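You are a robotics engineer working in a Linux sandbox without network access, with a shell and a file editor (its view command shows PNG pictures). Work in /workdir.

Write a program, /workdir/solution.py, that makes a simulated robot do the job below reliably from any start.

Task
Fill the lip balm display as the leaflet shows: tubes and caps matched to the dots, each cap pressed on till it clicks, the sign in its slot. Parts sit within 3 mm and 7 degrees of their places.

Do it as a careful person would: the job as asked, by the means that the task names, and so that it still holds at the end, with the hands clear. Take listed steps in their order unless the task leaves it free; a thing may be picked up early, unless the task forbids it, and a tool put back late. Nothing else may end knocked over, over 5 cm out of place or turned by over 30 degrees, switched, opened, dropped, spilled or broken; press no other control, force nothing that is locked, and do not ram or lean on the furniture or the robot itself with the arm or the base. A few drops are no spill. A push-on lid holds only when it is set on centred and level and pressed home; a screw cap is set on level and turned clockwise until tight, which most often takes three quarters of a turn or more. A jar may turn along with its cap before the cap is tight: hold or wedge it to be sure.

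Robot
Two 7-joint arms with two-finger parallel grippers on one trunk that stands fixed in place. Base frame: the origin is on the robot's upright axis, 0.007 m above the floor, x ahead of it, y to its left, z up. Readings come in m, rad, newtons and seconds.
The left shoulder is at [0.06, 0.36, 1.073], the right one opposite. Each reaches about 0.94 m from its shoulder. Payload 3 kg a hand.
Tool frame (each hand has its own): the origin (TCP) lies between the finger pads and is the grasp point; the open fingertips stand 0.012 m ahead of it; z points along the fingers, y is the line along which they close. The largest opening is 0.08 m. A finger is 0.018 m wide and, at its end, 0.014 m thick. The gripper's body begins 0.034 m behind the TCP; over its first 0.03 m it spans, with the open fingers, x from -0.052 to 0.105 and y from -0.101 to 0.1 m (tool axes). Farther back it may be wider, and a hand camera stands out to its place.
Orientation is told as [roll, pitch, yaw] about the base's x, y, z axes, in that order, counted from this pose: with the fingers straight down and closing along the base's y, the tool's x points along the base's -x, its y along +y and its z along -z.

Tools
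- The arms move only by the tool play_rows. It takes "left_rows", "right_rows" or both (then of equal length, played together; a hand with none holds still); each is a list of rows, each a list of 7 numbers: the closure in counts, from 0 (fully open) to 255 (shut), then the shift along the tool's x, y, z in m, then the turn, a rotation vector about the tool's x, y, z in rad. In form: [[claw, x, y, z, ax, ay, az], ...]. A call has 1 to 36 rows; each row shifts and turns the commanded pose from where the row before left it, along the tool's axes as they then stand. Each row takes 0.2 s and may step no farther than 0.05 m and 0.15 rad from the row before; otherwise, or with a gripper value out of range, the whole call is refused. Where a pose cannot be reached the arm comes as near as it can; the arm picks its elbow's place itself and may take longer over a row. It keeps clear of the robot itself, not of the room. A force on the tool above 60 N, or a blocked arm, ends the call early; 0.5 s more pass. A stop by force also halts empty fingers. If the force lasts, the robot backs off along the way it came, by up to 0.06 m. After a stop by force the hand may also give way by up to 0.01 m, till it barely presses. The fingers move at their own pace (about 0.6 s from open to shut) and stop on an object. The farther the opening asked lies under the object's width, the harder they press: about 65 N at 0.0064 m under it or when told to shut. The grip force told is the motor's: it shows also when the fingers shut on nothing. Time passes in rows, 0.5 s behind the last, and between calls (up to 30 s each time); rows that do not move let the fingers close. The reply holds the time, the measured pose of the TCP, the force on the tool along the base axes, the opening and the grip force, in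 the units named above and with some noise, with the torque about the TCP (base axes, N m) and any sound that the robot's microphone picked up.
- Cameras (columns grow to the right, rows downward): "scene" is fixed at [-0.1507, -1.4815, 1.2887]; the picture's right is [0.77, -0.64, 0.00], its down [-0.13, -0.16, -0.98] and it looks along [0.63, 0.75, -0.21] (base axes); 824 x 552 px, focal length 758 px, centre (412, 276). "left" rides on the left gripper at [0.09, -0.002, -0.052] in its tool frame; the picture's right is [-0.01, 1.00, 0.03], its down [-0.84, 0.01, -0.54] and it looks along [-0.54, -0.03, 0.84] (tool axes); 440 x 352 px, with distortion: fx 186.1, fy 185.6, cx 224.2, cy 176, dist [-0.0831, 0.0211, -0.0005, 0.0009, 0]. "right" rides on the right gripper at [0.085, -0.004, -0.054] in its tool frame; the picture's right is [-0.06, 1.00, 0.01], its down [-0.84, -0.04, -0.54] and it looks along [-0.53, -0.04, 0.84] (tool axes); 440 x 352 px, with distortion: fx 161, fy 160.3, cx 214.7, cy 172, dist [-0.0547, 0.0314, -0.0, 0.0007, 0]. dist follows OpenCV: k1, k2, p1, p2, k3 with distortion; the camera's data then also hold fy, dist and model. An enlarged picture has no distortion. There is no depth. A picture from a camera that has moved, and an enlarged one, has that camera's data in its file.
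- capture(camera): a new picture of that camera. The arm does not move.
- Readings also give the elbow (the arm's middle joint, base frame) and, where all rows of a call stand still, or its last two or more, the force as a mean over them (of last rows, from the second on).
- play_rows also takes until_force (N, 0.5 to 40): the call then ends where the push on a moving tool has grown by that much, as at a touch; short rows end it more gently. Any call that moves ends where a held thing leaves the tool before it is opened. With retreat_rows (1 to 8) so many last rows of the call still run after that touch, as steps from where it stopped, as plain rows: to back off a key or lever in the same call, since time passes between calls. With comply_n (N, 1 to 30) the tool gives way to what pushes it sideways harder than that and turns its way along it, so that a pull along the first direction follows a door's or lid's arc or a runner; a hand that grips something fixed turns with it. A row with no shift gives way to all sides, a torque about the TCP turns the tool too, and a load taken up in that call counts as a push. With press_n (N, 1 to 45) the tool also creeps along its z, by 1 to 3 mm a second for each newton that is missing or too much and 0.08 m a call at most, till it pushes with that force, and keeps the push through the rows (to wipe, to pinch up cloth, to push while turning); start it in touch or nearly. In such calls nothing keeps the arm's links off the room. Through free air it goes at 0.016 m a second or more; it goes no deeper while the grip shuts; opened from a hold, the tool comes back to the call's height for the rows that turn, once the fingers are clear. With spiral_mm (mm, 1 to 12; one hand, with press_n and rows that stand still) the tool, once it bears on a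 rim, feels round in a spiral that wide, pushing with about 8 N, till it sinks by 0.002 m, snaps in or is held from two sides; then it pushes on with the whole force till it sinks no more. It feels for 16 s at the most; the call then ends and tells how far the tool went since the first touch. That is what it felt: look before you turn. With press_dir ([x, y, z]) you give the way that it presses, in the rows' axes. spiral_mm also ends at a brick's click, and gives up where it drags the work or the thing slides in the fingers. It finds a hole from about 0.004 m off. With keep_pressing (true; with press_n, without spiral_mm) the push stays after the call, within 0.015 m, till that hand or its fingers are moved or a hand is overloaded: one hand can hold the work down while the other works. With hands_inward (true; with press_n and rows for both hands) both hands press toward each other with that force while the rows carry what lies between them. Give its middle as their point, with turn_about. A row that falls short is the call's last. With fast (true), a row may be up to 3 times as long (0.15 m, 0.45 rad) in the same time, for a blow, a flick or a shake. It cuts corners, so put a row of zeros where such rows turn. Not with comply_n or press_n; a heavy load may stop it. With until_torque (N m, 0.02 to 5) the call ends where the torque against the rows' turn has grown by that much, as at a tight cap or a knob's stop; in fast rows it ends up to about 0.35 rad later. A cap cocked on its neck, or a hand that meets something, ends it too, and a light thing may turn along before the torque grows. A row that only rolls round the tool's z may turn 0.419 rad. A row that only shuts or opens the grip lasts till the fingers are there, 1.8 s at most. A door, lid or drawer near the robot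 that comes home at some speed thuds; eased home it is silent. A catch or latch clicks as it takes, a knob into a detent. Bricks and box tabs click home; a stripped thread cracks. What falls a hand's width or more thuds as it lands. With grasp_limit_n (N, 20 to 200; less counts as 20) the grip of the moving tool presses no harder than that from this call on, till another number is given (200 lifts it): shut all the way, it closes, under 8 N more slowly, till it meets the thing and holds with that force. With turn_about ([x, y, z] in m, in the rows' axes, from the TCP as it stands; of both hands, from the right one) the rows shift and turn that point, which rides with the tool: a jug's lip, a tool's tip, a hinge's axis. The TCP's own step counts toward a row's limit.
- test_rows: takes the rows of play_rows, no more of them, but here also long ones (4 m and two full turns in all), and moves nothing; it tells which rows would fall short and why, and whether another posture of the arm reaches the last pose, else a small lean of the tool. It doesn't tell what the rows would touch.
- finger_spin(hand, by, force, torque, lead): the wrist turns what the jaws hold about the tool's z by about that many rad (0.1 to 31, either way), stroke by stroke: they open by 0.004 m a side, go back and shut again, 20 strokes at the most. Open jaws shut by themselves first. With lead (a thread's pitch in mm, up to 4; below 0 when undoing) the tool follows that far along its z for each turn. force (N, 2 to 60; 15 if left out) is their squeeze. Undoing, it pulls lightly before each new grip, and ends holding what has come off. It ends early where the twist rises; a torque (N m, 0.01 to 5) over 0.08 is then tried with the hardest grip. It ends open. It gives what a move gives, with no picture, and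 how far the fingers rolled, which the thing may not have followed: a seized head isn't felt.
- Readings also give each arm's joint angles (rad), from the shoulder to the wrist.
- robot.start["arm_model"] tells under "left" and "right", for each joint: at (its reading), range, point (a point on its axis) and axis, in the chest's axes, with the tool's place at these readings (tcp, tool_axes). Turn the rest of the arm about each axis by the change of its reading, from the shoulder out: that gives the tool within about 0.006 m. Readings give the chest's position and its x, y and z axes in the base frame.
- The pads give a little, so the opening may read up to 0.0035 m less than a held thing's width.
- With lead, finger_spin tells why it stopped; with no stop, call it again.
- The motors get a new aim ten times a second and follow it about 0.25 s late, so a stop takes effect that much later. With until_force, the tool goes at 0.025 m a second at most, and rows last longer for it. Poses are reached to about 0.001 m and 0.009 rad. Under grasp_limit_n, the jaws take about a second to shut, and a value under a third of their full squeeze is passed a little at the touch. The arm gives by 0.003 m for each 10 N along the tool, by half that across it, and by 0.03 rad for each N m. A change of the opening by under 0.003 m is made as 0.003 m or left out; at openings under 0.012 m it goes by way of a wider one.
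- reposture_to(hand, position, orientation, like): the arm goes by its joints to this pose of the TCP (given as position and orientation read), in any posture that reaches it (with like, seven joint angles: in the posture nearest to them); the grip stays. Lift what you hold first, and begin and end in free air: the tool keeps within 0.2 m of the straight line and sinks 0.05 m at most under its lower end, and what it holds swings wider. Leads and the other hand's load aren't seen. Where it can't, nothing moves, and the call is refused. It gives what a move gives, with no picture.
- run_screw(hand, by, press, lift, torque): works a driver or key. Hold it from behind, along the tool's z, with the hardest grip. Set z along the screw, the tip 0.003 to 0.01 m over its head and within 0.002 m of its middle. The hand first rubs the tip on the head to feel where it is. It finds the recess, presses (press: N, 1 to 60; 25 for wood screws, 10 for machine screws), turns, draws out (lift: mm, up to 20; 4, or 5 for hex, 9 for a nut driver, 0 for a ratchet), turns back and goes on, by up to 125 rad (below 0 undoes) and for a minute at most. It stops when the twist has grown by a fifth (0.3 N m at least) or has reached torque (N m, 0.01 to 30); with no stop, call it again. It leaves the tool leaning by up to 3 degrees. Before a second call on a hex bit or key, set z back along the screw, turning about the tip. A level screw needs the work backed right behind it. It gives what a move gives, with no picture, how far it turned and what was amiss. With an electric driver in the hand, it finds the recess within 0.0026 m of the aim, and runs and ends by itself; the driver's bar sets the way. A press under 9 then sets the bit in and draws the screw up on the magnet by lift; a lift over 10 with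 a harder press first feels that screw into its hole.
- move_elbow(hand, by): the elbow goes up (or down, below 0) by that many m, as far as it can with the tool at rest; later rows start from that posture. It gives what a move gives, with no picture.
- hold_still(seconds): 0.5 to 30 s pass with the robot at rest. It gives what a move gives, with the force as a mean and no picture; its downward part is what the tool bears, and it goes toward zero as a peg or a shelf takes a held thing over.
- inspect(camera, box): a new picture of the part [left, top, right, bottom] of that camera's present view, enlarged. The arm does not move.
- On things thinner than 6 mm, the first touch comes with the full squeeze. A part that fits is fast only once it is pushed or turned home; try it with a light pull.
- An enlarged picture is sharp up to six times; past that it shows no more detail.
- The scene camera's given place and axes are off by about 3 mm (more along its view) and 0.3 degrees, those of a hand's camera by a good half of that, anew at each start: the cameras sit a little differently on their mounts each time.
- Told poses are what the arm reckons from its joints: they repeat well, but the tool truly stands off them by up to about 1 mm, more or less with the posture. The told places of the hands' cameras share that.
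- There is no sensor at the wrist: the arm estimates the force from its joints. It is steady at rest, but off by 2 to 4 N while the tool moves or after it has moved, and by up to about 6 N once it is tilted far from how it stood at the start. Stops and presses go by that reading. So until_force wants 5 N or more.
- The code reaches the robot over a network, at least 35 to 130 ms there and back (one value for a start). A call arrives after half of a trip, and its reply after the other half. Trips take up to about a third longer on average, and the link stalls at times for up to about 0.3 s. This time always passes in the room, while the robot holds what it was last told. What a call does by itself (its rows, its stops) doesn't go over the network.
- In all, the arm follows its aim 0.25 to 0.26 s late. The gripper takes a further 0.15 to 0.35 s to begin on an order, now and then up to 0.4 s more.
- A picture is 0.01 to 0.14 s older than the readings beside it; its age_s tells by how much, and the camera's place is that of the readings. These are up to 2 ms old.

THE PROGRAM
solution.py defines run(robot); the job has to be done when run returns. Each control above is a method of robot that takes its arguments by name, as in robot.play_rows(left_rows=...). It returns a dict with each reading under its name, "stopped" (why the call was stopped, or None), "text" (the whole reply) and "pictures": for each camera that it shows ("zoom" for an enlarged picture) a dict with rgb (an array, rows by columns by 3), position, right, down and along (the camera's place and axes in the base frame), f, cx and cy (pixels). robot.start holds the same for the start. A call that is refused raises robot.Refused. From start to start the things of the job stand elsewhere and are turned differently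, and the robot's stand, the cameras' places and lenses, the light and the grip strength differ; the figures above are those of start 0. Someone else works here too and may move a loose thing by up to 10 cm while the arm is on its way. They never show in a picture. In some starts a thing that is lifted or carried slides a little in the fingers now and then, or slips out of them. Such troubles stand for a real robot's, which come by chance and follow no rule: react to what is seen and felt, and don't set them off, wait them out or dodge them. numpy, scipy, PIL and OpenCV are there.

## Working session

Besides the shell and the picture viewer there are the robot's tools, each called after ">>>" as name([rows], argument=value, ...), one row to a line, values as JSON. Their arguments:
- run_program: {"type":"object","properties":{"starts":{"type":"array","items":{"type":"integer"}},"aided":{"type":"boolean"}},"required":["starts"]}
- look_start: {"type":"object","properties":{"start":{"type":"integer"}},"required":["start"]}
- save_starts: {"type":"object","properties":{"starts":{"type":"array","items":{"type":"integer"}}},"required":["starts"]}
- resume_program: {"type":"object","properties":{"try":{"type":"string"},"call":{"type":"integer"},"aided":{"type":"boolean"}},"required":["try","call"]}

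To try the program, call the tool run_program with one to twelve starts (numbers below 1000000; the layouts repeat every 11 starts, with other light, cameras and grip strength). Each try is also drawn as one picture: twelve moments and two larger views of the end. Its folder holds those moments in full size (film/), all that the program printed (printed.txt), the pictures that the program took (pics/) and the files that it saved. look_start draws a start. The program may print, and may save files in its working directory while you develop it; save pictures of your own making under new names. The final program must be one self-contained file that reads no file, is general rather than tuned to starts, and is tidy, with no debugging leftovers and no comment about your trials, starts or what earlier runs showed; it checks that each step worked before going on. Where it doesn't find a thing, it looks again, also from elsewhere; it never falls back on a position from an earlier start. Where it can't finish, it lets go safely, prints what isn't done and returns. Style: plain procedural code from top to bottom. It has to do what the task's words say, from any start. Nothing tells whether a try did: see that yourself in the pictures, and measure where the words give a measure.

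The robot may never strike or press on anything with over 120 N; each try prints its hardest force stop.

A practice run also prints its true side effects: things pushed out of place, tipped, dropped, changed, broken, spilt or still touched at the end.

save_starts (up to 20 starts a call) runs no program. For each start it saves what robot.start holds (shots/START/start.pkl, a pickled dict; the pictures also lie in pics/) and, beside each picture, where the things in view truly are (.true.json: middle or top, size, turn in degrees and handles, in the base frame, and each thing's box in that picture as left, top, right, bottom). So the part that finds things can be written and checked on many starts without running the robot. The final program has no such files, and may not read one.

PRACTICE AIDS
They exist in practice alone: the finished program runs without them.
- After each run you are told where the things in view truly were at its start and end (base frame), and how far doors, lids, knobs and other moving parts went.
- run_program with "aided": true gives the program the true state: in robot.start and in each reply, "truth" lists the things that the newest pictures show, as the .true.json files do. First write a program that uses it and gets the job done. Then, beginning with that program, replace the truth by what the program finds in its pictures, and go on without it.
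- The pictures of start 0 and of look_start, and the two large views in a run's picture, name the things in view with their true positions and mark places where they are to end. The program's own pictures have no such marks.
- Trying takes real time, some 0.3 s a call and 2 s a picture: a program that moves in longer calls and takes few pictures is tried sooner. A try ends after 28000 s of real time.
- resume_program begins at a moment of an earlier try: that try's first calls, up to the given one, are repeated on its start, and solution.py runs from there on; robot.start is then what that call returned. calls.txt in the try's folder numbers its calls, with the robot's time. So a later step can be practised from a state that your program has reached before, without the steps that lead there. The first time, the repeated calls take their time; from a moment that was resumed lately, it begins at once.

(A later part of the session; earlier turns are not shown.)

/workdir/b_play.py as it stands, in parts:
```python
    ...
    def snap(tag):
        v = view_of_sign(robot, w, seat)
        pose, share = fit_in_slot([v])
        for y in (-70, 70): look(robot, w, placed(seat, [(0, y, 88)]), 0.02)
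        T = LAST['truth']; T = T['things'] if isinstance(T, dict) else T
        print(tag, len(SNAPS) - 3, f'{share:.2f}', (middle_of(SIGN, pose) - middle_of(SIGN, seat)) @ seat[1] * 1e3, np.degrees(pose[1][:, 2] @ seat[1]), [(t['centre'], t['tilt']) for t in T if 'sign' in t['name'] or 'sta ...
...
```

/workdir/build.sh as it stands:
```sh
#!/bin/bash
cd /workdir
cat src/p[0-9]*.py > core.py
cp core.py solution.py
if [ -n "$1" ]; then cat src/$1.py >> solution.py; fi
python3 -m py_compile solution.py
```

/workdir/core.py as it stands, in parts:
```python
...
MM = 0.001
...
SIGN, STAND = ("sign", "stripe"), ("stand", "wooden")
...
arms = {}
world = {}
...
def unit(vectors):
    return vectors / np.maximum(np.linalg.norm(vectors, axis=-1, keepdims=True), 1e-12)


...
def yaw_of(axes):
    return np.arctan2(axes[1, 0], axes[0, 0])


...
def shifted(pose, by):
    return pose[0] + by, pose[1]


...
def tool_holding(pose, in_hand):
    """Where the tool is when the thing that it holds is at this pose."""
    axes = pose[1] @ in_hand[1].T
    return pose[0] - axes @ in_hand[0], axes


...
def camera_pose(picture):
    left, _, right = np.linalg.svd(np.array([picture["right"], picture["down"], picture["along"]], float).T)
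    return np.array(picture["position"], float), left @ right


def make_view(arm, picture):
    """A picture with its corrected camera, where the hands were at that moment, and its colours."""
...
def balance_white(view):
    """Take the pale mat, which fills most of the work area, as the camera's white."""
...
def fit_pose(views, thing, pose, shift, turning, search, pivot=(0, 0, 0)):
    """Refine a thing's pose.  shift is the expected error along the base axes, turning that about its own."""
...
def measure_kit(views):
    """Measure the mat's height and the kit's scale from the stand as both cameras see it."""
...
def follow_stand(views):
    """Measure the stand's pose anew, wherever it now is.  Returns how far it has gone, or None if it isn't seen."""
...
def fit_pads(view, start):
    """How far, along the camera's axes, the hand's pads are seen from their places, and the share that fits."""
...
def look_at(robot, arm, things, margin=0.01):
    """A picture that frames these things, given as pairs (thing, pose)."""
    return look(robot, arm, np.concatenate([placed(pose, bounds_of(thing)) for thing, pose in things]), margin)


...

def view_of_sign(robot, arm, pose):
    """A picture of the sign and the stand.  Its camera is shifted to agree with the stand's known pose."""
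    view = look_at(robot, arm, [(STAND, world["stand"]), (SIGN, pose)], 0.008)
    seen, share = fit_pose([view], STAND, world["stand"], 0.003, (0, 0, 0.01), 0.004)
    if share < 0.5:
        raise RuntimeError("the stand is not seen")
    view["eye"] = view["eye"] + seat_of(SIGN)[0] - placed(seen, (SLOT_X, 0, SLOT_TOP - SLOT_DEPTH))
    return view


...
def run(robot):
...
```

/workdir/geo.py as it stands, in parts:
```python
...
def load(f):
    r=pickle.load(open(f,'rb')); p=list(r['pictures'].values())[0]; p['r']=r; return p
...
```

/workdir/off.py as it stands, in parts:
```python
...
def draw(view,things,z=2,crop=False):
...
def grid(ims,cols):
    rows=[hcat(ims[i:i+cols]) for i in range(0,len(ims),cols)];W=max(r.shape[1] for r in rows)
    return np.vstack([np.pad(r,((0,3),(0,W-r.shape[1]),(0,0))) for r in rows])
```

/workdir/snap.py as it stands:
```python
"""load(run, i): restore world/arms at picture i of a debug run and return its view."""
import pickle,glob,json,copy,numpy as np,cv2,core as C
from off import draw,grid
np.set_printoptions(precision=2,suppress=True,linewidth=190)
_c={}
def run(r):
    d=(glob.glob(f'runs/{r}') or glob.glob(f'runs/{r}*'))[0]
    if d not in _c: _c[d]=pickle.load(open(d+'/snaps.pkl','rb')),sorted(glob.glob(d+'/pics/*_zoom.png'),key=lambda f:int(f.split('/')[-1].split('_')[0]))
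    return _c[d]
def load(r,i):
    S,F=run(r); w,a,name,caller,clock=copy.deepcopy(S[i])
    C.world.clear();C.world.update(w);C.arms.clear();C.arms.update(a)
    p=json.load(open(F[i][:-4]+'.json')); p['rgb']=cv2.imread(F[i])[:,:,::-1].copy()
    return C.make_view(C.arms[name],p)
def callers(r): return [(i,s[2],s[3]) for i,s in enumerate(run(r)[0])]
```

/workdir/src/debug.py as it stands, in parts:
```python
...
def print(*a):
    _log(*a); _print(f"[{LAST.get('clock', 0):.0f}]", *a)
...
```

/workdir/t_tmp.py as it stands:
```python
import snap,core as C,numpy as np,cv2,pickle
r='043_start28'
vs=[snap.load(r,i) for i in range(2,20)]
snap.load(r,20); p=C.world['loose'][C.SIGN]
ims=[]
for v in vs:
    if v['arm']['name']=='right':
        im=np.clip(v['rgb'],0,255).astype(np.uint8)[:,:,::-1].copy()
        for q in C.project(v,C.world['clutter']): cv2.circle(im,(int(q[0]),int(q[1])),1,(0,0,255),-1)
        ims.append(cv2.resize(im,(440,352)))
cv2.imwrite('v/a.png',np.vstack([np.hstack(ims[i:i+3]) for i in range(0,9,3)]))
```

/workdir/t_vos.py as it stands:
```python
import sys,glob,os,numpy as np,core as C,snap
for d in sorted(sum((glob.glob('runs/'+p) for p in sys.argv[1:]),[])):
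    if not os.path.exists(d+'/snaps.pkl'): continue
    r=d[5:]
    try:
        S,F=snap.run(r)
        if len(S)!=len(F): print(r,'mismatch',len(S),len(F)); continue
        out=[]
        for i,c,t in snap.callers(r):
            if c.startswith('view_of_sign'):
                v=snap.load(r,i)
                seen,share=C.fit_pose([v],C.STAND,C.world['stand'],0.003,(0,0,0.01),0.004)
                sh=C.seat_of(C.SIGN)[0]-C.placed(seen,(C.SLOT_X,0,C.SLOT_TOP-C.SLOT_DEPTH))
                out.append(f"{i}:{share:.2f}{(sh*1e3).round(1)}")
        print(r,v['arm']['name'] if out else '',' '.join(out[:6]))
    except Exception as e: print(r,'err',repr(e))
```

```bash
cd /workdir && sed -i 's/for i,c,t in/for i,t,c in/' t_vos.py && python3 t_vos.py '027_*' '028_*' '031_*' '047_*' '050_*'
```

```text
027_start24 right 138:0.85[ 2.8 -1.7  0.8] 140:0.88[ 2.5 -2.2  0.8] 141:0.87[ 2.8 -2.3  0.7] 142:0.85[ 2.6 -2.   0.8] 143:0.84[ 2.8 -2.2  0.7] 144:0.86[-0.3 -0.  -0.3]
027_start27 right 98:0.89[ 1.7 -1.6  0.2] 100:0.94[ 1.5 -2.4 -0.3] 101:0.93[ 1.4 -2.3 -0.3] 102:0.94[ 1.4 -2.4 -0.3] 103:0.92[ 1.4 -2.4 -0.4] 104:0.83[-0.1 -0.4 -0.2]
027_start31 right 94:0.92[ 1.4 -2.5  0.7] 96:0.95[ 1.2 -2.2  1.3] 97:0.91[ 1.3 -2.2  1.3] 98:0.94[ 1.3 -2.3  1.2] 99:0.93[ 1.3 -2.2  1.2] 100:0.82[-0.3 -0.   0.7]
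027_start32 right 94:0.92[ 2.2 -1.4  1.5] 96:0.92[ 1.6 -1.7  1.9] 97:0.93[ 1.5 -1.7  1.9] 98:0.93[ 1.5 -1.7  1.9] 99:0.91[ 1.5 -1.7  1.8] 100:0.75[-0.1 -0.1 -0.1]
027_start33 right 95:0.87[ 0.7 -2.2 -0.9] 97:0.93[ 0.8 -1.9 -0.9] 98:0.93[ 0.7 -1.9 -0.8] 99:0.94[ 0.6 -1.9 -0.8] 100:0.94[ 0.7 -1.9 -1. ] 101:0.85[ 0.1 -0.2  0.1]
027_start34 right 94:0.89[ 2.  -2.  -0.5] 96:0.91[ 1.9 -2.4 -0.7] 97:0.92[ 1.7 -2.4 -0.6] 98:0.92[ 1.9 -2.4 -0.8] 99:0.90[ 1.9 -2.4 -0.8] 100:0.88[ 0.2 -0.   0. ]
027_start35  
027_start36 right 127:0.80[ 0.8  5.2 -0.5] 129:0.82[ 1.   4.9 -0.5] 130:0.83[ 1.1  4.8 -0.7] 132:0.82[ 0.9  5.  -0.7] 133:0.84[ 1.   5.1 -0.8] 134:0.82[ 1.2  5.1 -0.9]
028_start37 left 109:0.92[ 1.  -2.6  0.6] 111:0.95[ 1.2 -2.4  0.2] 112:0.98[ 1.3 -2.4  0.1] 113:0.98[ 1.3 -2.6 -0. ] 114:0.97[ 1.4 -2.5  0. ]
028_start38 left 98:0.84[ 0.5 -2.5  0.4] 100:0.88[ 0.4 -2.4  0.5] 101:0.94[ 0.3 -2.5  0.5] 102:0.95[ 0.4 -2.5  0.5] 103:0.96[ 0.4 -2.5  0.5]
028_start39 left 128:0.92[0.2 0.2 0.3] 130:0.94[0.  0.9 0. ] 131:0.92[0.1 0.9 0. ] 132:0.93[ 0.1  0.8 -0.1] 133:0.95[ 0.   0.8 -0.1]
028_start40 right 95:0.91[ 0.7  2.  -0.6] 97:0.94[-0.   1.2 -0.5] 98:0.94[ 0.4  1.3 -0.6] 99:0.93[ 0.2  1.2 -0.7] 100:0.94[ 0.3  1.4 -0.7]
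028_start41 right 141:0.88[-0.2  0.2 -0.8] 143:0.91[-0.2 -0.  -0.6] 144:0.90[-0.2 -0.1 -0.6] 145:0.92[-0.2 -0.1 -0.7] 146:0.93[-0.2 -0.1 -0.7]
028_start42 left 94:0.87[-0.1 -0.8 -0.2] 96:0.91[ 0.1 -1.2  0. ] 97:0.90[-0.  -1.2  0. ] 98:0.89[ 0.1 -1.3 -0. ] 99:0.94[ 0.  -1.2  0. ]
028_start43 left 122:0.89[ 1.3 -3.9 -1.4] 124:0.90[ 0.8 -3.3 -1.3] 125:0.92[ 0.8 -3.3 -1.2] 126:0.90[ 0.7 -3.2 -1.1] 127:0.89[ 0.8 -3.3 -1.2]
028_start44 left 94:0.92[-0.5 -0.8  1. ] 96:0.93[-0.3 -0.9  1. ] 97:0.96[-0.3 -0.9  1. ] 98:0.95[-0.2 -0.9  0.9] 99:0.95[-0.2 -0.9  0.8]
028_start45 left 140:0.88[-0.3 -2.9  2.3] 142:0.89[ 0.3 -3.   2.3] 143:0.87[ 0.3 -3.1  2.3] 144:0.91[ 0.2 -3.   2.1] 145:0.89[ 0.4 -3.1  2. ]
028_start46 left 138:0.91[ 1.4 -2.8 -0.4] 140:0.94[ 0.9 -2.7 -0.3] 141:0.98[ 0.9 -2.6 -0.3] 142:0.95[ 0.9 -2.7 -0.3] 143:0.97[ 0.9 -2.7 -0.2]
031_start48 left 204:0.88[-0.  -3.4 -1.7] 206:0.93[ 0.1 -3.3 -1.9] 207:0.94[ 0.2 -3.3 -1.9] 208:0.88[-0.  -3.2 -2. ] 209:0.94[ 0.  -3.2 -1.9]
031_start49 left 112:0.87[ 2.  -1.5  1.4] 114:0.90[ 2.  -1.8  1.2] 115:0.92[ 2.  -1.7  1.1] 116:0.92[ 2.  -1.8  1.1] 117:0.92[ 2.2 -1.9  1. ]
031_start50 left 126:0.89[ 1.2 -2.   0.7] 128:0.93[ 1.2 -2.1  0.6] 129:0.93[ 1.2 -2.1  0.6] 130:0.96[ 1.2 -2.1  0.5] 131:0.96[ 1.3 -2.2  0.5]
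031_start55 left 94:0.91[0.1 0.8 0.1] 96:0.93[-0.4  0.  -0. ] 97:0.95[-0.5 -0.  -0.1] 98:0.94[-0.4 -0.1 -0.1] 99:0.95[-0.4 -0.  -0.1]
047_start59 left 100:0.93[ 0.6 -3.3  1.6] 102:0.96[ 0.2 -3.   1.5] 103:0.97[ 0.2 -2.9  1.5] 104:0.98[ 0.1 -2.9  1.5] 105:0.98[ 0.2 -3.   1.4]
047_start61 left 139:0.90[ 2.4 -1.1  0.4] 141:0.94[ 2.5 -2.1 -0. ] 142:0.95[ 2.5 -2.2  0. ] 143:0.93[ 2.5 -2.2 -0. ] 144:0.95[ 2.4 -2.1  0. ]
047_start65 left 94:0.92[ 0.4 -1.8  0.4] 96:0.95[ 0.3 -2.3  0.7] 97:0.94[ 0.1 -2.2  0.7] 98:0.92[ 0.3 -2.3  0.6] 99:0.94[ 0.1 -2.2  0.7]
047_start68 left 98:0.94[ 0.  -1.2  1.2] 100:0.98[ 0.1 -2.1  1. ] 101:0.98[ 0.1 -2.   0.9] 102:0.98[ 0.  -2.2  0.9] 103:0.98[ 0.1 -2.1  0.9]
050_start69 right 118:0.91[ 1.5  2.5 -1. ] 120:0.91[ 1.1  2.1 -0.9] 121:0.90[ 1.3  2.2 -0.9] 122:0.87[ 1.1  2.3 -0.9] 123:0.85[ 1.1  2.4 -1. ] 124:0.83[ 1.1  2.3 -0.9]
050_start70 left 98:0.88[2.4 0.3 0.1] 100:0.93[ 2.2  0.2 -0.3] 101:0.96[ 2.1  0.1 -0.4] 102:0.91[ 2.1  0.1 -0.3] 103:0.93[ 1.9  0.1 -0.3] 104:0.94[ 2.   0.2 -0.3]
050_start72 left 101:0.90[ 1.3 -1.9 -1. ] 103:0.93[ 0.8 -2.1 -0.9] 104:0.95[ 0.8 -2.2 -0.9] 105:0.92[ 0.7 -2.1 -1. ] 106:0.92[ 0.9 -2.2 -1. ] 107:0.92[ 0.8 -2.2 -1. ]
050_start73 right 109:0.91[1.3 1.9 1. ] 111:0.94[1.3 2.8 1.3] 112:0.93[1.5 2.7 1.1] 113:0.94[1.5 2.6 1.1] 114:0.94[1.6 2.7 1. ] 115:0.94[1.4 2.7 1.1]
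050_start76 left 122:0.91[ 1.8 -1.4  1.6] 124:0.93[ 1.8 -1.7  2. ] 125:0.94[ 2.1 -1.9  1.8] 126:0.90[ 2.1 -1.9  1.7] 127:0.90[ 2.1 -1.9  1.7] 128:0.90[ 2.2 -1.8  1.7]
050_start79 left 98:0.84[0.7 0.2 1. ] 100:0.88[ 0.8 -0.3  0.9] 101:0.93[ 0.8 -0.2  0.9] 102:0.93[ 0.7 -0.2  0.9] 103:0.92[ 0.8 -0.2  0.9] 104:0.92[ 0.8 -0.1  0.9]
```

```bash
cd /workdir && ./build.sh debug && ls -la solution.py
```

```text
-rw-r--r-- 1 agent agent 121912 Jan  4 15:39 solution.py
```

>>> run_program(starts=[86], aided=true)

```text
start 86: the program ran to its end; ended at 609 s after 391 calls; force stops 0; side effects: none; picture: runs/052_start86/film.png
truly, at the start (base frame, m): lip balm display stand middle [0.779, -0.052, 0.782], turned -107.0 degrees; open lip balm tube middle [0.823, 0.117, 0.785], turned 73.0 degrees; open lip balm tube middle [0.763, 0.122, 0.785], turned 154.0 degrees; open lip balm tube middle [0.835, 0.266, 0.785], turned 154.0 degrees; open lip balm tube middle [0.813, 0.24, 0.785], turned -121.0 degrees; open lip balm tube middle [0.767, 0.267, 0.785], turned 63.0 degrees; open lip balm tube middle [0.767, 0.196, 0.785], turned -86.0 degrees; open lip balm tube middle [0.839, 0.15, 0.785], turned -178.0 degrees; header sign middle [0.838, -0.284, 0.796], turned 80.0 degrees; lip balm cap middle [0.707, -0.257, 0.763], turned -56.0 degrees; lip balm cap middle [0.796, -0.34, 0.763], turned -27.0 degrees; lip balm cap middle [0.727, -0.3, 0.763], turned -110.0 degrees; lip balm cap middle [0.777, -0.196, 0.763], turned -134.0 degrees; lip balm cap middle [0.798, -0.259, 0.763], turned 153.0 degrees; lip balm cap middle [0.766, -0.301, 0.763], turned 96.0 degrees; lip balm cap middle [0.722, -0.204, 0.763], turned -75.0 degrees
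truly, at the end (base frame, m): lip balm display stand middle [0.779, -0.052, 0.782], turned -107.0 degrees; open lip balm tube middle [0.807, 0.006, 0.811], turned 13.0 degrees; open lip balm tube middle [0.795, -0.034, 0.811], turned 154.0 degrees; open lip balm tube middle [0.783, -0.075, 0.811], turned 123.0 degrees; open lip balm tube middle [0.771, -0.115, 0.811], turned -141.0 degrees; open lip balm tube middle [0.76, -0.002, 0.796], turned 93.0 degrees; open lip balm tube middle [0.748, -0.042, 0.796], turned -16.0 degrees; open lip balm tube middle [0.736, -0.083, 0.796], turned -118.0 degrees; header sign middle [0.823, -0.065, 0.836], turned 74.0 degrees; lip balm cap middle [0.807, 0.006, 0.837], turned -97.0 degrees; lip balm cap middle [0.795, -0.034, 0.837], turned 27.0 degrees; lip balm cap middle [0.783, -0.075, 0.837], turned -61.0 degrees; lip balm cap middle [0.771, -0.115, 0.837], turned -14.0 degrees; lip balm cap middle [0.76, -0.002, 0.823], turned 132.0 degrees; lip balm cap middle [0.748, -0.042, 0.823], turned 84.0 degrees; lip balm cap middle [0.736, -0.083, 0.823], turned -116.0 degrees
[609] The display is filled.
```

```bash
cd /workdir && python3 t_vos.py '052_*'; tail -25 runs/052_start86/log.txt | cut -c1-220; cat > t_vos2.py <<'EOF'
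import json,cv2,numpy as np,core as C,snap,off
r='052_start86'
idx=[i for i,t,c in snap.callers(r) if c.startswith('view_of_sign')][0]
v=snap.load(r,idx)
def other(f,name):
    p=json.load(open(f[:-4]+'.json')); p['rgb']=cv2.imread(f)[:,:,::-1].copy()
    return C.make_view(C.arms[name],p)
import glob
F=sorted(glob.glob('runs/051_start86/pics/*_zoom.png'),key=lambda f:int(f.split('/')[-1].split('_')[0]))
base=C.world['stand']
ims=[]
for a,b in ((93,94),(107,108),(121,122)):
    C.world['stand']=base
    va=other(F[a],'right'); va['hands']=[h for h in va['hands']][:1]
    g=C.follow_stand([va]); print('holder sees',g,(C.world['stand'][0]-base[0])*1e3,np.degrees(C.yaw_of(C.world['stand'][1])-C.yaw_of(base[1])))
    vb=other(F[b],'left')
    for search in (0.004,0.006,0.008):
        seen,share=C.fit_pose([vb],C.STAND,C.world['stand'],0.003,(0,0,0.01),search)
        print('  ',F[b],search,round(share,2),(seen[0]-C.world['stand'][0])*1e3)
    ims.append(off.draw(vb,{C.STAND:C.world['stand']},z=2))
cv2.imwrite('v/a.png',off.grid(ims,2))
EOF
python3 t_vos2.py
```

```text
052_start86 left 94:0.90[ 2.1 -1.3  1.9] 96:0.93[ 1.2 -0.9  1.8] 97:0.93[ 1.3 -1.   1.7] 98:0.93[ 1.4 -1.1  1.6] 99:0.93[ 1.4 -1.1  1.6] 100:0.93[ 1.4 -1.1  1.6]
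[532] measure_in_hand #89 True in_hand=[ 4.2  -0.02 15.06] ang=-15.2 err=[-1.34 -0.95  1.13] true tilt=0 mine=0.4
[535] line_up #89 off=[-0.49 -0.24  5.05] vs seat=[-1.32 -0.27  0.2 ] right p=[733.3 -84.  848.7] spin=20 tilt=16 stretch=0.589
[537] push_in #89 True off=[  0.77  -0.24 -13.07] F=[-0.6  1.3  0.6]
[540] plan_press #89 ('cap', 'pink') cost=0.0 right p=[735.13 -83.54 845.3 ] spin=70 tilt=0 stretch=0.642
[545] confirm_seated #90 ('cap', 'pink') [ 0.34 -0.65  1.05] [ 0.01 -0.32]
[551]    press 13 [-1.3 -0.8 13.5] [738.2 -83.5 845.5]
[552]    REPLY ['heard: snap']
[552]    press 21 [ 0.  -1.  19.8] [737.8 -84.  844.4]
[554] press_cap #90 ('cap', 'pink') ok
[554] plan_sign #90 cost=1.5 right p=[ 830.85 -333.28  826.29] spin=81 tilt=11 stretch=0.666 [-35.28   0.    79.82] slot=(np.float64(0.1807966123257134), 0.0)
[570] pick_sign #92 [(0.0025, array([-0.2,  0. , -1.2]))]
[582] measure_sign_in_hand #94 in_hand=[-34.57   0.    79.95] ang=-10.5 err=[ 0.59 -1.01  0.33] true tilt=0 mine=0.5
[582] corner_depths #94 [-30.43 -30.16] at [ 1.02 -0.27 30.29] F=[-0.3  0.6 -1.3]
[584] measure_sign_in_hand #96 in_hand=[-34.62   0.    80.24] ang=-10.4 err=[-0.01 -1.29  0.02] true tilt=4 mine=4.1
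[584] corner_depths #96 [ -8.29 -17.9 ] at [ 1.9   3.52 13.1 ] F=[-0.5  0.3  0.5]
[584] measure_near_end #96 in_hand=[-34.62   0.26  80.24] ang=-10.4
[588] measure_sign_in_hand #97 in_hand=[-34.7    0.26  80.23] ang=-10.3 err=[-0.56 -0.41  0.25] true tilt=4 mine=4.2
[588] corner_depths #97 [ 4.58 -5.23] at [0.45 3.03 0.33] F=[-0.9  0.3  0.3]
[591] measure_sign_in_hand #98 in_hand=[-34.71   0.26  80.33] ang=-10.4 err=[-0.27 -0.81 -0.23] true tilt=0 mine=0.5
[591] corner_depths #98 [17.53 16.99] at [  0.65   0.77 -17.26] F=[-0.5  0.2  1.6]
[591] enter_slot #98 True lean=0 aside=0.0
[599] insert_sign #99 [0.65 0.77 0.02] F=[-1.   0.5 -0.8]
[599] confirm_sign #100 done
[609] The display is filled.
[609] real 859 cpu 18 pictures 101
holder sees 0.00026817741859930244 [-0.25 -0.09  0.12] 0.010715146438890885
   runs/051_start86/pics/421_zoom.png 0.004 0.91 [-1.73  1.46 -1.75]
   runs/051_start86/pics/421_zoom.png 0.006 0.9 [-1.73  1.47 -1.75]
   runs/051_start86/pics/421_zoom.png 0.008 0.9 [-1.73  1.46 -1.75]
holder sees 0.00033694155507335566 [-0.32 -0.1  -0.07] -0.011364137834052301
   runs/051_start86/pics/450_zoom.png 0.004 0.89 [-1.9   1.5  -1.72]
   runs/051_start86/pics/450_zoom.png 0.006 0.89 [-1.9   1.5  -1.72]
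   runs/051_start86/pics/450_zoom.png 0.008 0.89 [-1.9   1.5  -1.72]
holder sees 0.0003404193962247559 [-0.34  0.11 -0.14] 0.002325589810597994
   runs/051_start86/pics/478_zoom.png 0.004 0.9 [-1.72  1.18 -1.52]
   runs/051_start86/pics/478_zoom.png 0.006 0.9 [-1.72  1.18 -1.52]
   runs/051_start86/pics/478_zoom.png 0.008 0.9 [-1.72  1.18 -1.52]
```

```bash
cd /workdir && sed -n 1100,1255p core.py; head -20 runs/052_start86/log.txt | cut -c1-220; head -30 runs/051_start86/calls.txt; head -30 runs/052_start86/calls.txt
```

```text
            if presence(views, SIGN, pose) and has_pale_face(views, pose):
                # A pose that is free in all directions fits more easily, so it counts for less.
                found.append((pose, 0.85 * share))
    return max((each for each in found if each[1] > 0.45), key=lambda each: each[1], default=(None, 0.0))


def presence(views, thing, pose):
    """How clearly a thing's colour shows where it should be, or None if that place is out of sight."""
    if thing[0] == "tube":
        # Seen from its end, a tube hides behind its white neck.
        views = [view for view in views if unit(view["eye"] - pose[0]) @ pose[1][:, 2] < 0.92]
    if thing != SIGN:
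        # Blur washes out the colour of a part that is only a few pixels wide.
        views = [view for view in views if size(RADIUS[thing[0]]) * pixels_per_metre(view, pose[0]) > 5]
        inside, _, in_sight = colour_scores(views, thing, pose[0][None], pose[1][None, :, 2], hidden_test(thing))
        return inside[0] if in_sight[0] > 0.6 else None
    stripe = placed(pose, np.linspace((0, -66, 85), (0, 66, 85), 20))
    matches = []
    for view in views:
        if not shows_face(view, pose) or size(SIGN_STRIPE) * pixels_per_metre(view, stripe[10]) < 5:
            continue
        pixels = project(view, stripe)
        nearby = cv2.dilate(colour_map(view, "stripe"), np.ones((7, 7), np.uint8))
        matches.extend(sample(nearby, pixels[None])[0][in_picture(view, pixels) & ~hidden_test(SIGN)(view, stripe)])
    return np.mean(matches) if len(matches) > 12 else None


def review(views, near):
    """Check that the loose things in sight are still there, and refine those near a point."""
    gone = []
    for thing, pose in list(world["loose"].items()):
        score = presence(views, thing, pose)
        if score is None or score > 0.12 and np.linalg.norm(pose[0] - near) > 0.15:
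            continue
        refined, share = fit_resting(views, thing, pose, 0.003)
        if share > 0.6:
            world["loose"][thing] = refined
        elif score <= 0.12 and world["missed"].count(thing) < 2:
            gone.append(thing)
    if gone:
        world["missed"] += gone
        raise RuntimeError("no longer seen where it was: " + ", ".join(map(named, gone)))


def fit_pads(view, start):
    """How far, along the camera's axes, the hand's pads are seen from their places, and the share that fits."""
    def outline(numbers, _):
        return pad_outline(shifted(view["tool"], view["axes"] @ (start + numbers)), view["arm"]["width"])

    numbers, share, _ = fit_outline([view], outline, (MM, MM, 3 * MM), 0.006,
                                    lambda _, points: np.zeros(len(points), bool))
    return start + numbers, share


def calibrate_camera(robot, arm):
    """Correct the camera's given place by where it sees the hand's own pads."""
    arm["claw"], fits = 0, []
    for x, y in ((0.55, 0.17), (0.58, 0.22), (0.52, 0.20)):
        travel(robot, arm, (np.array([x, arm["side"] * y, 0.95]), tool_axes(0, -30 * DEG)))
        view = look(robot, arm, np.concatenate([stroke[0] for stroke in pad_outline(arm["at"], arm["width"])]))
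        fits += [fit_pads(view, np.multiply(start, MM)) for start in product((0, -2, 2), (0,), (0, -4, 4))]
        shift, share = max(fits, key=lambda each: each[1])
        if share > 0.7:
            arm["camera_shift"] = -arm["camera_axes"] @ shift
            return


def overview(robot, arm, place, band, spin=0, tilt=0):
    """Three pictures side by side of a band of the work top."""
    if not arm["held"]:
        arm["claw"] = 0
    travel(robot, arm, (np.multiply(place, (1, arm["side"], 1)), tool_axes(-arm["side"] * spin * DEG, tilt * DEG)))
    views = []
    for aside in (0.0, -0.22, 0.22):
        y = arm["at"][0][1] + aside
        frame = np.array([(band[0], y, 0), (band[1], y, 0.09), (band[1], y - 0.13, 0.03), (band[1], y + 0.13, 0.03)])
        views.append(look(robot, arm, frame + world["mat"] * UP, 0.005))
        if world["stand"] is None and aside == 0:
            balance_white(views[0])
    return views


def is_in_place(thing, pose):
    """Whether a thing at this pose is in its place in the display.  The sign may lean, a cap may want pressing."""
    off = middle_of(thing, pose) - middle_of(thing, seat_of(thing))
    aside, above = np.multiply({"tube": (2.8, 2.5), "cap": (2.8, 5), "sign": (6, 2.5)}[thing[0]], MM)
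    return np.linalg.norm(off[:2]) < aside and abs(off[2]) < above and angle_between(pose[1][:, 2], UP) < 7 * DEG


def find_things(views, last_seen):
    """Find each thing that is neither in its place nor in a hand.  Returns the least sure one's share."""
    for thing in list(world["done"]):
        score = presence(views, thing, seat_of(thing))
        if score is not None and score < 0.12:
            world["done"].discard(thing)
            world["clicked"].discard(thing)
    world["loose"], shares = {}, {}
    wanted = [SIGN] + [(kind, colour) for kind in ("tube", "cap") for colour in HOLES]
    wanted = [thing for thing in wanted if thing not in known_poses()]
    # The second round knows what hides what.
    for thing in wanted + wanted:
        world["loose"].pop(thing, None)
        last = last_seen.get(thing)
        pose, shares[thing] = find_sign(views, last) if thing == SIGN else find_part(views, thing, last)
        if shares[thing] > 0.38:
            world["loose"][thing] = pose
    return min(shares.values(), default=1.0)


def find_clutter(views):
    """The points just over the mat, near the low parts, at which all views show the wood of some holder."""
    points = np.array(list(product(*map(np.arange, *WORK_AREA, (0.003, 0.003)), [world["mat"] + 0.007])))
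    near = np.zeros(len(points), bool)
    for thing, pose in world["loose"].items():
        if thing[0] == "cap" or not is_upright(pose):
            around = size(LENGTH[thing[0]] / 2 + (120 if thing == SIGN else 28))
            near |= np.linalg.norm((points - middle_of(thing, pose))[:, :2], axis=1) < around
    points, hidden, (beads, boxes) = points[near], hidden_test(), solids()
    points = points[np.all(np.linalg.norm(points[:, None] - beads[:, :3], axis=2) > beads[:, 3] + 0.004, axis=1)]
    for pose, *box in boxes:
        points = points[gaps_to(np.array([box]), (points - pose[0]) @ pose[1]) > 0.004]
    shown, tinted = np.zeros((2, len(points)))
    for view in views if len(points) else ():
        pixels = project(view, points)
        in_sight = in_picture(view, pixels) & ~hidden(view, points)
        hue, saturation, _ = sample(view["hsv"], pixels[None])[0].T
        shown += in_sight
        tinted += in_sight & (saturation > 0.17) & (np.abs(hue - 35) < 25)
    return points[(tinted >= 2) & (tinted > 0.8 * shown)]


def survey(robot):
    """Find the stand and all the loose things, looking from more places while one is missing or in doubt."""
    views, last_seen = [], world["loose"]
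    world["views"] = views
    for number, lookout in enumerate(LOOKOUTS):
        for arm in innermost_first():
            views += overview(robot, arm, *lookout)
        if number == 0 or world["stand"] is None and not measure_kit(views):
            continue
        if follow_stand(views) is not None and find_things(views, last_seen) > 0.57:
            break
    if world["stand"] is None:
        raise RuntimeError("the stand was not found")
    for thing, pose in list(world["loose"].items()):
        if is_in_place(thing, pose):
            del world["loose"][thing]
            world["done"].add(thing)
    things = {**world["loose"], STAND: world["stand"]}
    world["far"] = max(world["far"], *(placed(pose, bounds_of(thing))[:, 0].max() for thing, pose in things.items()))
    world["clutter"], world["surveyed"] = np.vstack([find_clutter(views), *world["bumps"]]), True


# ---------------------------------------------------------------- choosing grasps
# A pose's cost grows as the arm nears the end of its reach or the hand comes close to something.

[2] calibrate_camera #0 left [ 2.92 -0.21 -2.21]
[5] calibrate_camera #1 right [-2.31 -0.3   3.69]
[16] find_things #13 0.73 views=12
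[16] find_clutter #13 4
[16] survey #13 mat=0.7536 k=0.9602 stand=[778.6  -52.41 754.02] -16.7 loose=15 lying=[] errors=[]
[16] plan_part #13 ('tube', 'red') seat cost=0.6 left p=[820.38 115.71 798.44] spin=30 tilt=15 stretch=0.683
[39] take #15 ('tube', 'red') w=14.8 in_hand=[10.71  0.   44.72] ang=-15.0
[43] measure_in_hand #16 True in_hand=[10.55  0.12 45.23] ang=-15.0 err=[-1.34  0.22 -0.09] true tilt=1 mine=0.1
[44] measure_in_hand #17 True in_hand=[10.47  0.14 45.19] ang=-14.9 err=[-0.5   1.02 -0.44] true tilt=1 mine=0.1
[47] line_up #17 off=[-0.15  1.12  5.74] vs seat=[0. 0. 0.] left p=[803.    8.2 850.6] spin=-30 tilt=15 stretch=0.685
[50] push_in #17 True off=[  0.08   0.17 -19.64] F=[-1.3 -0.5  1.9]
[53] confirm_seated #18 ('tube', 'red') [0.06 0.55 0.68] [-0.5   0.48]
[53] plan_part #18 ('tube', 'orange') seat cost=1.7 right p=[759.68 120.93 803.81] spin=30 tilt=25 stretch=0.692
[73] take #20 ('tube', 'orange') w=14.4 in_hand=[19.49 -0.   45.9 ] ang=-25.1
[76] measure_in_hand #21 True in_hand=[19.7  -0.23 45.48] ang=-25.1 err=[0.36 0.02 0.18] true tilt=1 mine=0.0
[78] measure_in_hand #22 True in_hand=[19.9  -0.31 45.33] ang=-25.1 err=[-0.12 -0.58  0.74] true tilt=0 mine=0.0
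[80] line_up #22 off=[-0.56 -0.14  4.47] vs seat=[0. 0. 0.] right p=[792.  -35.7 853.5] spin=30 tilt=25 stretch=0.637
[82] push_in #22 True off=[  0.69  -0.06 -19.92] F=[-2.8  0.   6.1]
[87] confirm_seated #23 ('tube', 'orange') [ 0.25 -0.52  0.26] [-0.36 -0.22]
[87] plan_part #23 ('tube', 'yellow') seat cost=3.7 left p=[832.41 264.83 803.07] spin=-140 tilt=25 stretch=0.645
1 2.4 s play_rows
2 2.5 s inspect
3 5.0 s play_rows
4 5.1 s inspect
5 7.6 s play_rows
6 7.8 s inspect
7 7.9 s inspect
8 8.0 s inspect
9 10.4 s play_rows
10 10.6 s inspect
11 10.7 s inspect
12 10.8 s inspect
13 13.3 s play_rows
14 13.4 s inspect
15 13.6 s inspect
16 13.7 s inspect
17 16.1 s play_rows
18 16.2 s inspect
19 16.4 s inspect
20 16.5 s inspect
21 25.4 s play_rows
22 28.9 s play_rows
23 29.1 s inspect
24 31.2 s play_rows
25 31.3 s inspect
26 32.3 s play_rows
27 34.4 s play_rows
28 36.2 s play_rows
29 37.4 s play_rows
30 39.7 s play_rows
1 2.4 s play_rows
2 2.5 s inspect
3 5.0 s play_rows
4 5.2 s inspect
5 7.7 s play_rows
6 7.8 s inspect
7 8.0 s inspect
8 8.1 s inspect
9 10.5 s play_rows
10 10.7 s inspect
11 10.8 s inspect
12 10.9 s inspect
13 13.3 s play_rows
14 13.5 s inspect
15 13.6 s inspect
16 13.7 s inspect
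17 16.2 s play_rows
18 16.3 s inspect
19 16.4 s inspect
20 16.6 s inspect
21 24.8 s play_rows
22 28.2 s play_rows
23 28.3 s inspect
24 30.4 s play_rows
25 30.6 s inspect
26 31.6 s play_rows
27 33.7 s play_rows
28 35.5 s play_rows
29 36.7 s play_rows
30 39.0 s play_rows
```

```bash
cd /workdir && cat > t_vos3.py <<'EOF'
import json,cv2,numpy as np,core as C,snap,off,glob
from itertools import product
r='052_start86'
F=sorted(glob.glob('runs/051_start86/pics/*_zoom.png'),key=lambda f:int(f.split('/')[-1].split('_')[0]))
def pic(f):
    p=json.load(open(f[:-4]+'.json')); p['rgb']=cv2.imread(f)[:,:,::-1].copy(); return p
shift={}
for i,name in ((0,'left'),(1,'right')):
    snap.load(r,i)
    for dw in (0,-0.0002,0.0002):
        arm=C.arms[name]; w=arm['width']; arm['width']=w+dw
        v=C.make_view(arm,pic(F[i]))
        fits=[C.fit_pads(v,np.multiply(s,C.MM)) for s in product((0,-2,2),(0,),(0,-4,4))]
        s,share=max(fits,key=lambda e:e[1]); print(name,dw,-arm['camera_axes']@s*1e3,share)
        if dw==0: shift[name]=-arm['camera_axes']@s
        arm['width']=w
views=[];white={}
for i in range(2,14):
    v=snap.load(r,i); name=v['arm']['name']
    for n in shift: C.arms[n]['camera_shift']=shift[n]
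    for n in white: C.arms[n]['white']=white[n]
    v=C.make_view(C.arms[name],pic(F[i]))
    if (i-2)%3==0: C.balance_white(v); white[name]=v['arm']['white']
    views.append(v)
print(C.measure_kit(views),C.world['mat'],C.world['scale'],C.world['stand'][0],white)
mat,scale,stand=C.world['mat'],C.world['scale'],C.world['stand']
for a,b in ((93,94),(107,108),(121,122)):
    def prep(i,f):
        v=snap.load(r,i); C.world.update(mat=mat,scale=scale,stand=stand)
        for n in shift: C.arms[n]['camera_shift']=shift[n]; C.arms[n]['white']=white[n]
        return C.make_view(C.arms[v['arm']['name']],pic(f))
    va=prep(93,F[a]); g=C.follow_stand([va]); st=C.world['stand']; print('holder',g,st[0]*1e3,np.degrees(C.yaw_of(st[1])))
    vb=prep(94,F[b]); C.world['stand']=st
    seen,share=C.fit_pose([vb],C.STAND,st,0.003,(0,0,0.01),0.004); print('   watcher',share,(seen[0]-st[0])*1e3, pic(F[b])['age_s'])
EOF
python3 t_vos3.py
```

```text
left 0 [ 2.92 -0.21 -2.21] 1.0
left -0.0002 [ 2.76 -0.2  -2.12] 1.0
left 0.0002 [ 3.09 -0.22 -2.3 ] 1.0
right 0 [-2.31 -0.3   3.69] 1.0
right -0.0002 [-2.45 -0.3   3.78] 1.0
right 0.0002 [-2.18 -0.3   3.61] 1.0
True 0.7530878328599457 0.9725612211305082 [ 0.78 -0.05  0.75] {'right': array([1.02, 1.03, 0.96], dtype=float32), 'left': array([1.09, 1.  , 0.9 ], dtype=float32)}
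holder 0.0017047869515851577 [779.57 -51.83 751.38] -16.72763310433302
   watcher 0.8554913294797688 [ 2.16 -1.77 -1.46] 0.104
holder 0.0018376257792753758 [779.5  -51.84 751.25] -16.727290645432927
   watcher 0.8160919540229885 [ 1.95 -1.72 -1.47] 0.104
holder 0.0019464225320366957 [779.53 -51.63 751.14] -16.743619558241114
   watcher 0.8538011695906432 [ 2.12 -2.05 -1.25] 0.092
```

```bash
cd /workdir && sed 's/051_start86/052_start86/; s/((93,94),(107,108),(121,122))/((93,94),)/' t_vos3.py > t_tmp.py && python3 t_tmp.py | tail -4; cat > t_scale.py <<'EOF'
import sys,glob,os,pickle,numpy as np,core as C,snap
for d in sorted(sum((glob.glob('runs/'+p) for p in sys.argv[1:]),[])):
    if not os.path.exists(d+'/truths.pkl'): continue
    r=d[5:]; S,F=snap.run(r); T=pickle.load(open(d+'/truths.pkl','rb'))
    w=S[20][0]
    st=None
    for t in T[:14]:
        for x in (t['things'] if isinstance(t,dict) else t or []):
            if 'stand' in x['name']: st=x
    if st: print(r,'k',round(w['scale'],4),'true',st['size'],round(max(st['size'])/0.18,4),'err%',round(100*(w['scale']/(max(st['size'])/0.18)-1),2),'mat err',round(1e3*(w['mat']-(st['centre'][2]-st['size'][2]/2)),1))
EOF
python3 t_scale.py '027_*' '028_*' '031_*' '047_*' '050_*' '052_*'
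```

```text
right 0.0002 [-2.17 -0.3   3.61] 1.0
True 0.753599735120856 0.9602346260042673 [ 0.78 -0.05  0.75] {'right': array([1.09, 1.  , 0.91], dtype=float32), 'left': array([1.02, 1.03, 0.96], dtype=float32)}
holder 0.0025466464197601013 [779.92 -53.33 754.13] -16.775568680290743
   watcher 0.8895027624309392 [-2.15  1.29 -1.92] 0.11
027_start24 k 0.9906 true [0.179, 0.119, 0.059] 0.9944 err% -0.39 mat err 0.6
027_start27 k 0.9351 true [0.169, 0.112, 0.055] 0.9389 err% -0.4 mat err 1.6
027_start31 k 0.9572 true [0.173, 0.115, 0.057] 0.9611 err% -0.41 mat err 1.1
027_start32 k 0.9901 true [0.179, 0.119, 0.059] 0.9944 err% -0.44 mat err -0.2
027_start33 k 0.9744 true [0.175, 0.117, 0.057] 0.9722 err% 0.23 mat err 0.1
027_start34 k 0.9415 true [0.17, 0.113, 0.056] 0.9444 err% -0.31 mat err 0.7
027_start35 k 0.9956 true [0.179, 0.119, 0.059] 0.9944 err% 0.12 mat err 0.0
027_start36 k 0.9231 true [0.166, 0.111, 0.054] 0.9222 err% 0.1 mat err -0.2
028_start37 k 0.9224 true [0.166, 0.111, 0.054] 0.9222 err% 0.02 mat err 1.1
028_start38 k 0.9365 true [0.169, 0.112, 0.055] 0.9389 err% -0.26 mat err -0.1
028_start39 k 0.9667 true [0.174, 0.116, 0.057] 0.9667 err% 0.01 mat err 0.6
028_start40 k 0.9793 true [0.176, 0.117, 0.058] 0.9778 err% 0.15 mat err -0.2
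028_start41 k 0.925 true [0.166, 0.111, 0.055] 0.9222 err% 0.3 mat err 0.6
028_start42 k 0.9609 true [0.173, 0.115, 0.057] 0.9611 err% -0.02 mat err 1.5
028_start43 k 0.9906 true [0.179, 0.119, 0.059] 0.9944 err% -0.38 mat err 0.9
028_start44 k 0.9751 true [0.175, 0.117, 0.057] 0.9722 err% 0.3 mat err -0.1
028_start45 k 0.9429 true [0.17, 0.113, 0.056] 0.9444 err% -0.17 mat err 1.7
028_start46 k 0.9934 true [0.179, 0.119, 0.059] 0.9944 err% -0.11 mat err 0.3
031_start48 k 0.9229 true [0.166, 0.111, 0.054] 0.9222 err% 0.07 mat err 0.6
031_start49 k 0.9361 true [0.169, 0.112, 0.055] 0.9389 err% -0.3 mat err -0.6
031_start50 k 0.9634 true [0.174, 0.116, 0.057] 0.9667 err% -0.34 mat err 0.9
031_start55 k 0.9751 true [0.175, 0.117, 0.057] 0.9722 err% 0.3 mat err 0.2
047_start59 k 0.9232 true [0.166, 0.111, 0.054] 0.9222 err% 0.11 mat err 0.2
047_start61 k 0.9614 true [0.174, 0.116, 0.057] 0.9667 err% -0.54 mat err 2.2
047_start65 k 0.9918 true [0.179, 0.119, 0.059] 0.9944 err% -0.26 mat err 0.9
047_start68 k 0.9932 true [0.179, 0.119, 0.059] 0.9944 err% -0.13 mat err -0.1
050_start69 k 0.9231 true [0.166, 0.111, 0.054] 0.9222 err% 0.1 mat err 0.2
050_start70 k 0.923 true [0.166, 0.111, 0.054] 0.9222 err% 0.08 mat err 1.0
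050_start72 k 0.9642 true [0.174, 0.116, 0.057] 0.9667 err% -0.26 mat err 0.2
050_start73 k 0.9766 true [0.176, 0.117, 0.058] 0.9778 err% -0.13 mat err 0.1
050_start76 k 0.9891 true [0.179, 0.119, 0.059] 0.9944 err% -0.53 mat err -0.7
050_start79 k 0.993 true [0.179, 0.119, 0.059] 0.9944 err% -0.14 mat err 0.3
052_start86 k 0.9602 true [0.173, 0.115, 0.057] 0.9611 err% -0.09 mat err 0.1
```

```bash
cd /workdir && cat > t_vos3.py <<'EOF'
import json,cv2,numpy as np,core as C,snap,off,glob
from itertools import product
r='052_start86'
F=sorted(glob.glob('runs/051_start86/pics/*_zoom.png'),key=lambda f:int(f.split('/')[-1].split('_')[0]))
def pic(f):
    p=json.load(open(f[:-4]+'.json')); p['rgb']=cv2.imread(f)[:,:,::-1].copy(); return p
snap.load(r,2)
for i,n in ((0,'left'),(1,'right')):
    a=C.arms[n]; a['at']=C.tool_holding(C.camera_pose(pic(F[i])),(a['camera_place'],a['camera_axes']))
def view(i,name=None):
    p=pic(F[i]); name=name or ('left' if p['position'][1]>0 else 'right'); a=C.arms[name]
    a['at']=C.tool_holding(C.camera_pose(p),(a['camera_place'],a['camera_axes']))
    return C.make_view(a,p)
views=[]
for i in range(2,14):
    v=view(i)
    if (i-2)%3==0: C.balance_white(v)
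    views.append(v)
print([v['arm']['name'][0] for v in views])
print(C.measure_kit(views),C.world['mat'],C.world['scale'],C.world['stand'][0]*1e3)
mat,scale,stand=C.world['mat'],C.world['scale'],C.world['stand']; white={n:a['white'] for n,a in C.arms.items()}
print(white)
ims=[]
for a,b in ((93,94),(107,108),(121,122)):
    def prep(i,j):
        v=snap.load(r,i); C.world.update(mat=mat,scale=scale,stand=stand)
        for n in white: C.arms[n]['white']=white[n]
        return view(j,v['arm']['name'])
    va=prep(93,a); g=C.follow_stand([va]); st=C.world['stand']; print('holder',g,st[0]*1e3,np.degrees(C.yaw_of(st[1])))
    ims.append(off.draw(va,{C.STAND:st},z=2))
    vb=prep(94,b); C.world['stand']=st
    seen,share=C.fit_pose([vb],C.STAND,st,0.003,(0,0,0.01),0.004); print('   watcher',share,(seen[0]-st[0])*1e3, pic(F[b])['age_s'])
    ims.append(off.draw(vb,{C.STAND:seen},z=2))
    # basin of the watcher's fit
    if a==93:
        for ax in range(3):
            print('  axis',ax,[(d,round(C.fit_pose([vb],C.STAND,C.shifted(st,d*1e-3*np.eye(3)[ax]),0.003,(0,0,0.01),0.004)[1],2)) for d in (-4,-3,-2,-1,-0.5,0.5,1,2,3,4)])
cv2.imwrite('v/a.png',off.grid(ims[:2],2))
EOF
python3 t_vos3.py
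```

```text
['r', 'r', 'r', 'l', 'l', 'l', 'r', 'r', 'r', 'l', 'l', 'l']
True 0.7543331396967722 0.9579286668972888 [777.11 -52.47 754.33]
{'left': array([1.02, 1.03, 0.96], dtype=float32), 'right': array([1.09, 1.  , 0.9 ], dtype=float32)}
holder 0.002691090348833969 [779.69 -53.74 754.82] -16.764053447505457
   watcher 0.9005524861878453 [-2.48  2.08 -1.84] 0.104
  axis 0 [(-4, np.float64(0.9)), (-3, np.float64(0.9)), (-2, np.float64(0.9)), (-1, np.float64(0.9)), (-0.5, np.float64(0.9)), (0.5, np.float64(0.26)), (1, np.float64(0.48)), (2, np.float64(0.47)), (3, np.float64(0.47)), (4, np.float64(0.48))]
  axis 1 [(-4, np.float64(0.39)), (-3, np.float64(0.4)), (-2, np.float64(0.33)), (-1, np.float64(0.27)), (-0.5, np.float64(0.28)), (0.5, np.float64(0.9)), (1, np.float64(0.91)), (2, np.float64(0.9)), (3, np.float64(0.9)), (4, np.float64(0.9))]
  axis 2 [(-4, np.float64(0.9)), (-3, np.float64(0.9)), (-2, np.float64(0.9)), (-1, np.float64(0.9)), (-0.5, np.float64(0.9)), (0.5, np.float64(0.47)), (1, np.float64(0.41)), (2, np.float64(0.39)), (3, np.float64(0.38)), (4, np.float64(0.32))]
holder 0.0026690581864814433 [779.62 -53.77 754.69] -16.789278886038815
   watcher 0.3107344632768362 [ 3.42  0.36 -1.83] 0.104
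holder 0.0026027555187941864 [779.6  -53.57 754.58] -16.765015235995875
   watcher 0.8950276243093923 [-2.47  1.82 -1.63] 0.092
```

```bash
cd /workdir && cat ed.py && grep -n "def view_of_sign" src/*.py && python3 - <<'EOF'
from ed import sub,func
import glob
f=[g for g in glob.glob('src/p*.py') if 'def view_of_sign' in open(g).read()][0]
s=open(f).read()
a='''    view = look_at(robot, arm, [(STAND, world["stand"]), (SIGN, pose)], 0.008)
    seen, share = fit_pose([view], STAND, world["stand"], 0.003, (0, 0, 0.01), 0.004)
'''
b='''    view, fits = look_at(robot, arm, [(STAND, world["stand"]), (SIGN, pose)], 0.008), []
    for down, right in product((0, -4, 4, -8, 8), repeat=2):
        guess = shifted(world["stand"], view["axes"] @ (right * MM, down * MM, 0))
        fits.append(fit_pose([view], STAND, guess, 0.003, (0, 0, 0.01), 0.004))
        if fits[-1][1] > 0.75:
            break
    seen, share = max(fits, key=lambda each: each[1])
'''
assert s.count(a)==1
open(f,'w').write(s.replace(a,b))
EOF
./build.sh && cat > t_vos4.py <<'EOF'
import sys,glob,os,time,numpy as np,core as C,snap
from multiprocessing import Pool
def job(d):
    r=d[5:]; rng=np.random.default_rng(1)
    idx=[i for i,t,c in snap.callers(r) if c.startswith('view_of_sign')]
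    old=new=n=0; worst=0; wrong=0; tmax=0
    for i in idx[:1]+idx[-1:]:
        v=snap.load(r,i); C.look_at=lambda *a: v
        true=C.fit_pose([v],C.STAND,C.world['stand'],0.003,(0,0,0.01),0.004)[0]; eye=v['eye'].copy()
        for k in range(12):
            e=C.unit(rng.normal(size=3))*rng.uniform(0.003,0.008)
            C.world['stand']=C.shifted(true,e); v['eye']=eye.copy(); n+=1
            p,s=C.fit_pose([v],C.STAND,C.world['stand'],0.003,(0,0,0.01),0.004)
            bad=np.linalg.norm(p[0]-true[0])>0.001
            old+=s<0.5 or bad; wrong=max(wrong,s*bad)
            t=time.time()
            try:
                C.view_of_sign(None,v['arm'],None); err=np.linalg.norm(v['eye']-eye-e); worst=max(worst,err); new+=err>0.001
            except RuntimeError: new+=1
            tmax=max(tmax,time.time()-t)
    return f"{r} n={n} old bad={old} (best wrong share {wrong:.2f}) new bad={new} worst={worst*1e3:.2f}mm t={tmax:.1f}"
ds=[d for d in sorted(sum((glob.glob('runs/'+p) for p in sys.argv[1:]),[])) if os.path.exists(d+'/snaps.pkl')]
with Pool(4) as p: print('\n'.join(p.map(job,ds)))
EOF
OMP_NUM_THREADS=1 python3 t_vos4.py '028_*' '031_*' '047_*' '050_*' '052_*'
```

```text
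def sub(f,a,b,n=1):
    f='src/'+f if not f.startswith('src/') else f
    import glob
    f=glob.glob(f+'*')[0]
    s=open(f).read(); assert s.count(a)>=1,(f,a); open(f,'w').write(s.replace(a,b) if n==0 else s.replace(a,b,n))
def func(f,name,new):
    """replace top-level function `name` by the text new"""
    import glob,re
    f=glob.glob('src/'+f+'*')[0]; s=open(f).read()
    a=s.index(f'\ndef {name}(')+1
    m=re.search(r'\n\n\n(?=def |# ---)',s[a:]); b=a+m.start() if m else len(s)-1
    new=new.strip('\n')
    if not new: open(f,'w').write(s[:a]+s[b+3:]); return
    open(f,'w').write(s[:a]+new+s[b:])
src/p8_sign.py:30:def view_of_sign(robot, arm, pose):
028_start37 n=24 old bad=11 (best wrong share 0.34) new bad=0 worst=0.84mm t=1.2
028_start38 n=24 old bad=8 (best wrong share 0.33) new bad=0 worst=0.35mm t=0.9
028_start39 n=24 old bad=12 (best wrong share 0.37) new bad=0 worst=0.26mm t=0.9
028_start40 n=24 old bad=11 (best wrong share 0.33) new bad=0 worst=0.55mm t=0.7
028_start41 n=24 old bad=10 (best wrong share 0.37) new bad=0 worst=0.27mm t=1.0
028_start42 n=24 old bad=9 (best wrong share 0.38) new bad=0 worst=0.33mm t=0.8
028_start43 n=24 old bad=11 (best wrong share 0.44) new bad=0 worst=0.50mm t=2.1
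028_start44 n=24 old bad=9 (best wrong share 0.39) new bad=0 worst=0.25mm t=0.8
028_start45 n=24 old bad=10 (best wrong share 0.42) new bad=1 worst=1.01mm t=0.8
028_start46 n=24 old bad=9 (best wrong share 0.31) new bad=0 worst=0.69mm t=1.7
031_start48 n=24 old bad=10 (best wrong share 0.28) new bad=0 worst=0.57mm t=1.6
031_start49 n=24 old bad=11 (best wrong share 0.63) new bad=0 worst=0.39mm t=0.5
031_start50 n=24 old bad=11 (best wrong share 0.44) new bad=0 worst=0.28mm t=0.8
031_start55 n=24 old bad=9 (best wrong share 0.39) new bad=0 worst=0.26mm t=0.8
047_start59 n=24 old bad=11 (best wrong share 0.30) new bad=0 worst=0.59mm t=1.6
047_start61 n=24 old bad=12 (best wrong share 0.38) new bad=0 worst=0.30mm t=0.9
047_start65 n=24 old bad=12 (best wrong share 0.42) new bad=0 worst=0.39mm t=0.8
047_start68 n=24 old bad=9 (best wrong share 0.31) new bad=0 worst=0.78mm t=2.0
050_start69 n=24 old bad=11 (best wrong share 0.32) new bad=0 worst=0.95mm t=2.1
050_start70 n=24 old bad=12 (best wrong share 0.31) new bad=0 worst=0.59mm t=1.6
050_start72 n=24 old bad=12 (best wrong share 0.42) new bad=0 worst=0.32mm t=0.8
050_start73 n=24 old bad=9 (best wrong share 0.32) new bad=0 worst=0.42mm t=0.8
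050_start76 n=24 old bad=9 (best wrong share 0.43) new bad=0 worst=0.75mm t=0.7
050_start79 n=24 old bad=9 (best wrong share 0.32) new bad=0 worst=0.92mm t=1.1
052_start86 n=24 old bad=10 (best wrong share 0.40) new bad=0 worst=0.26mm t=0.4
```

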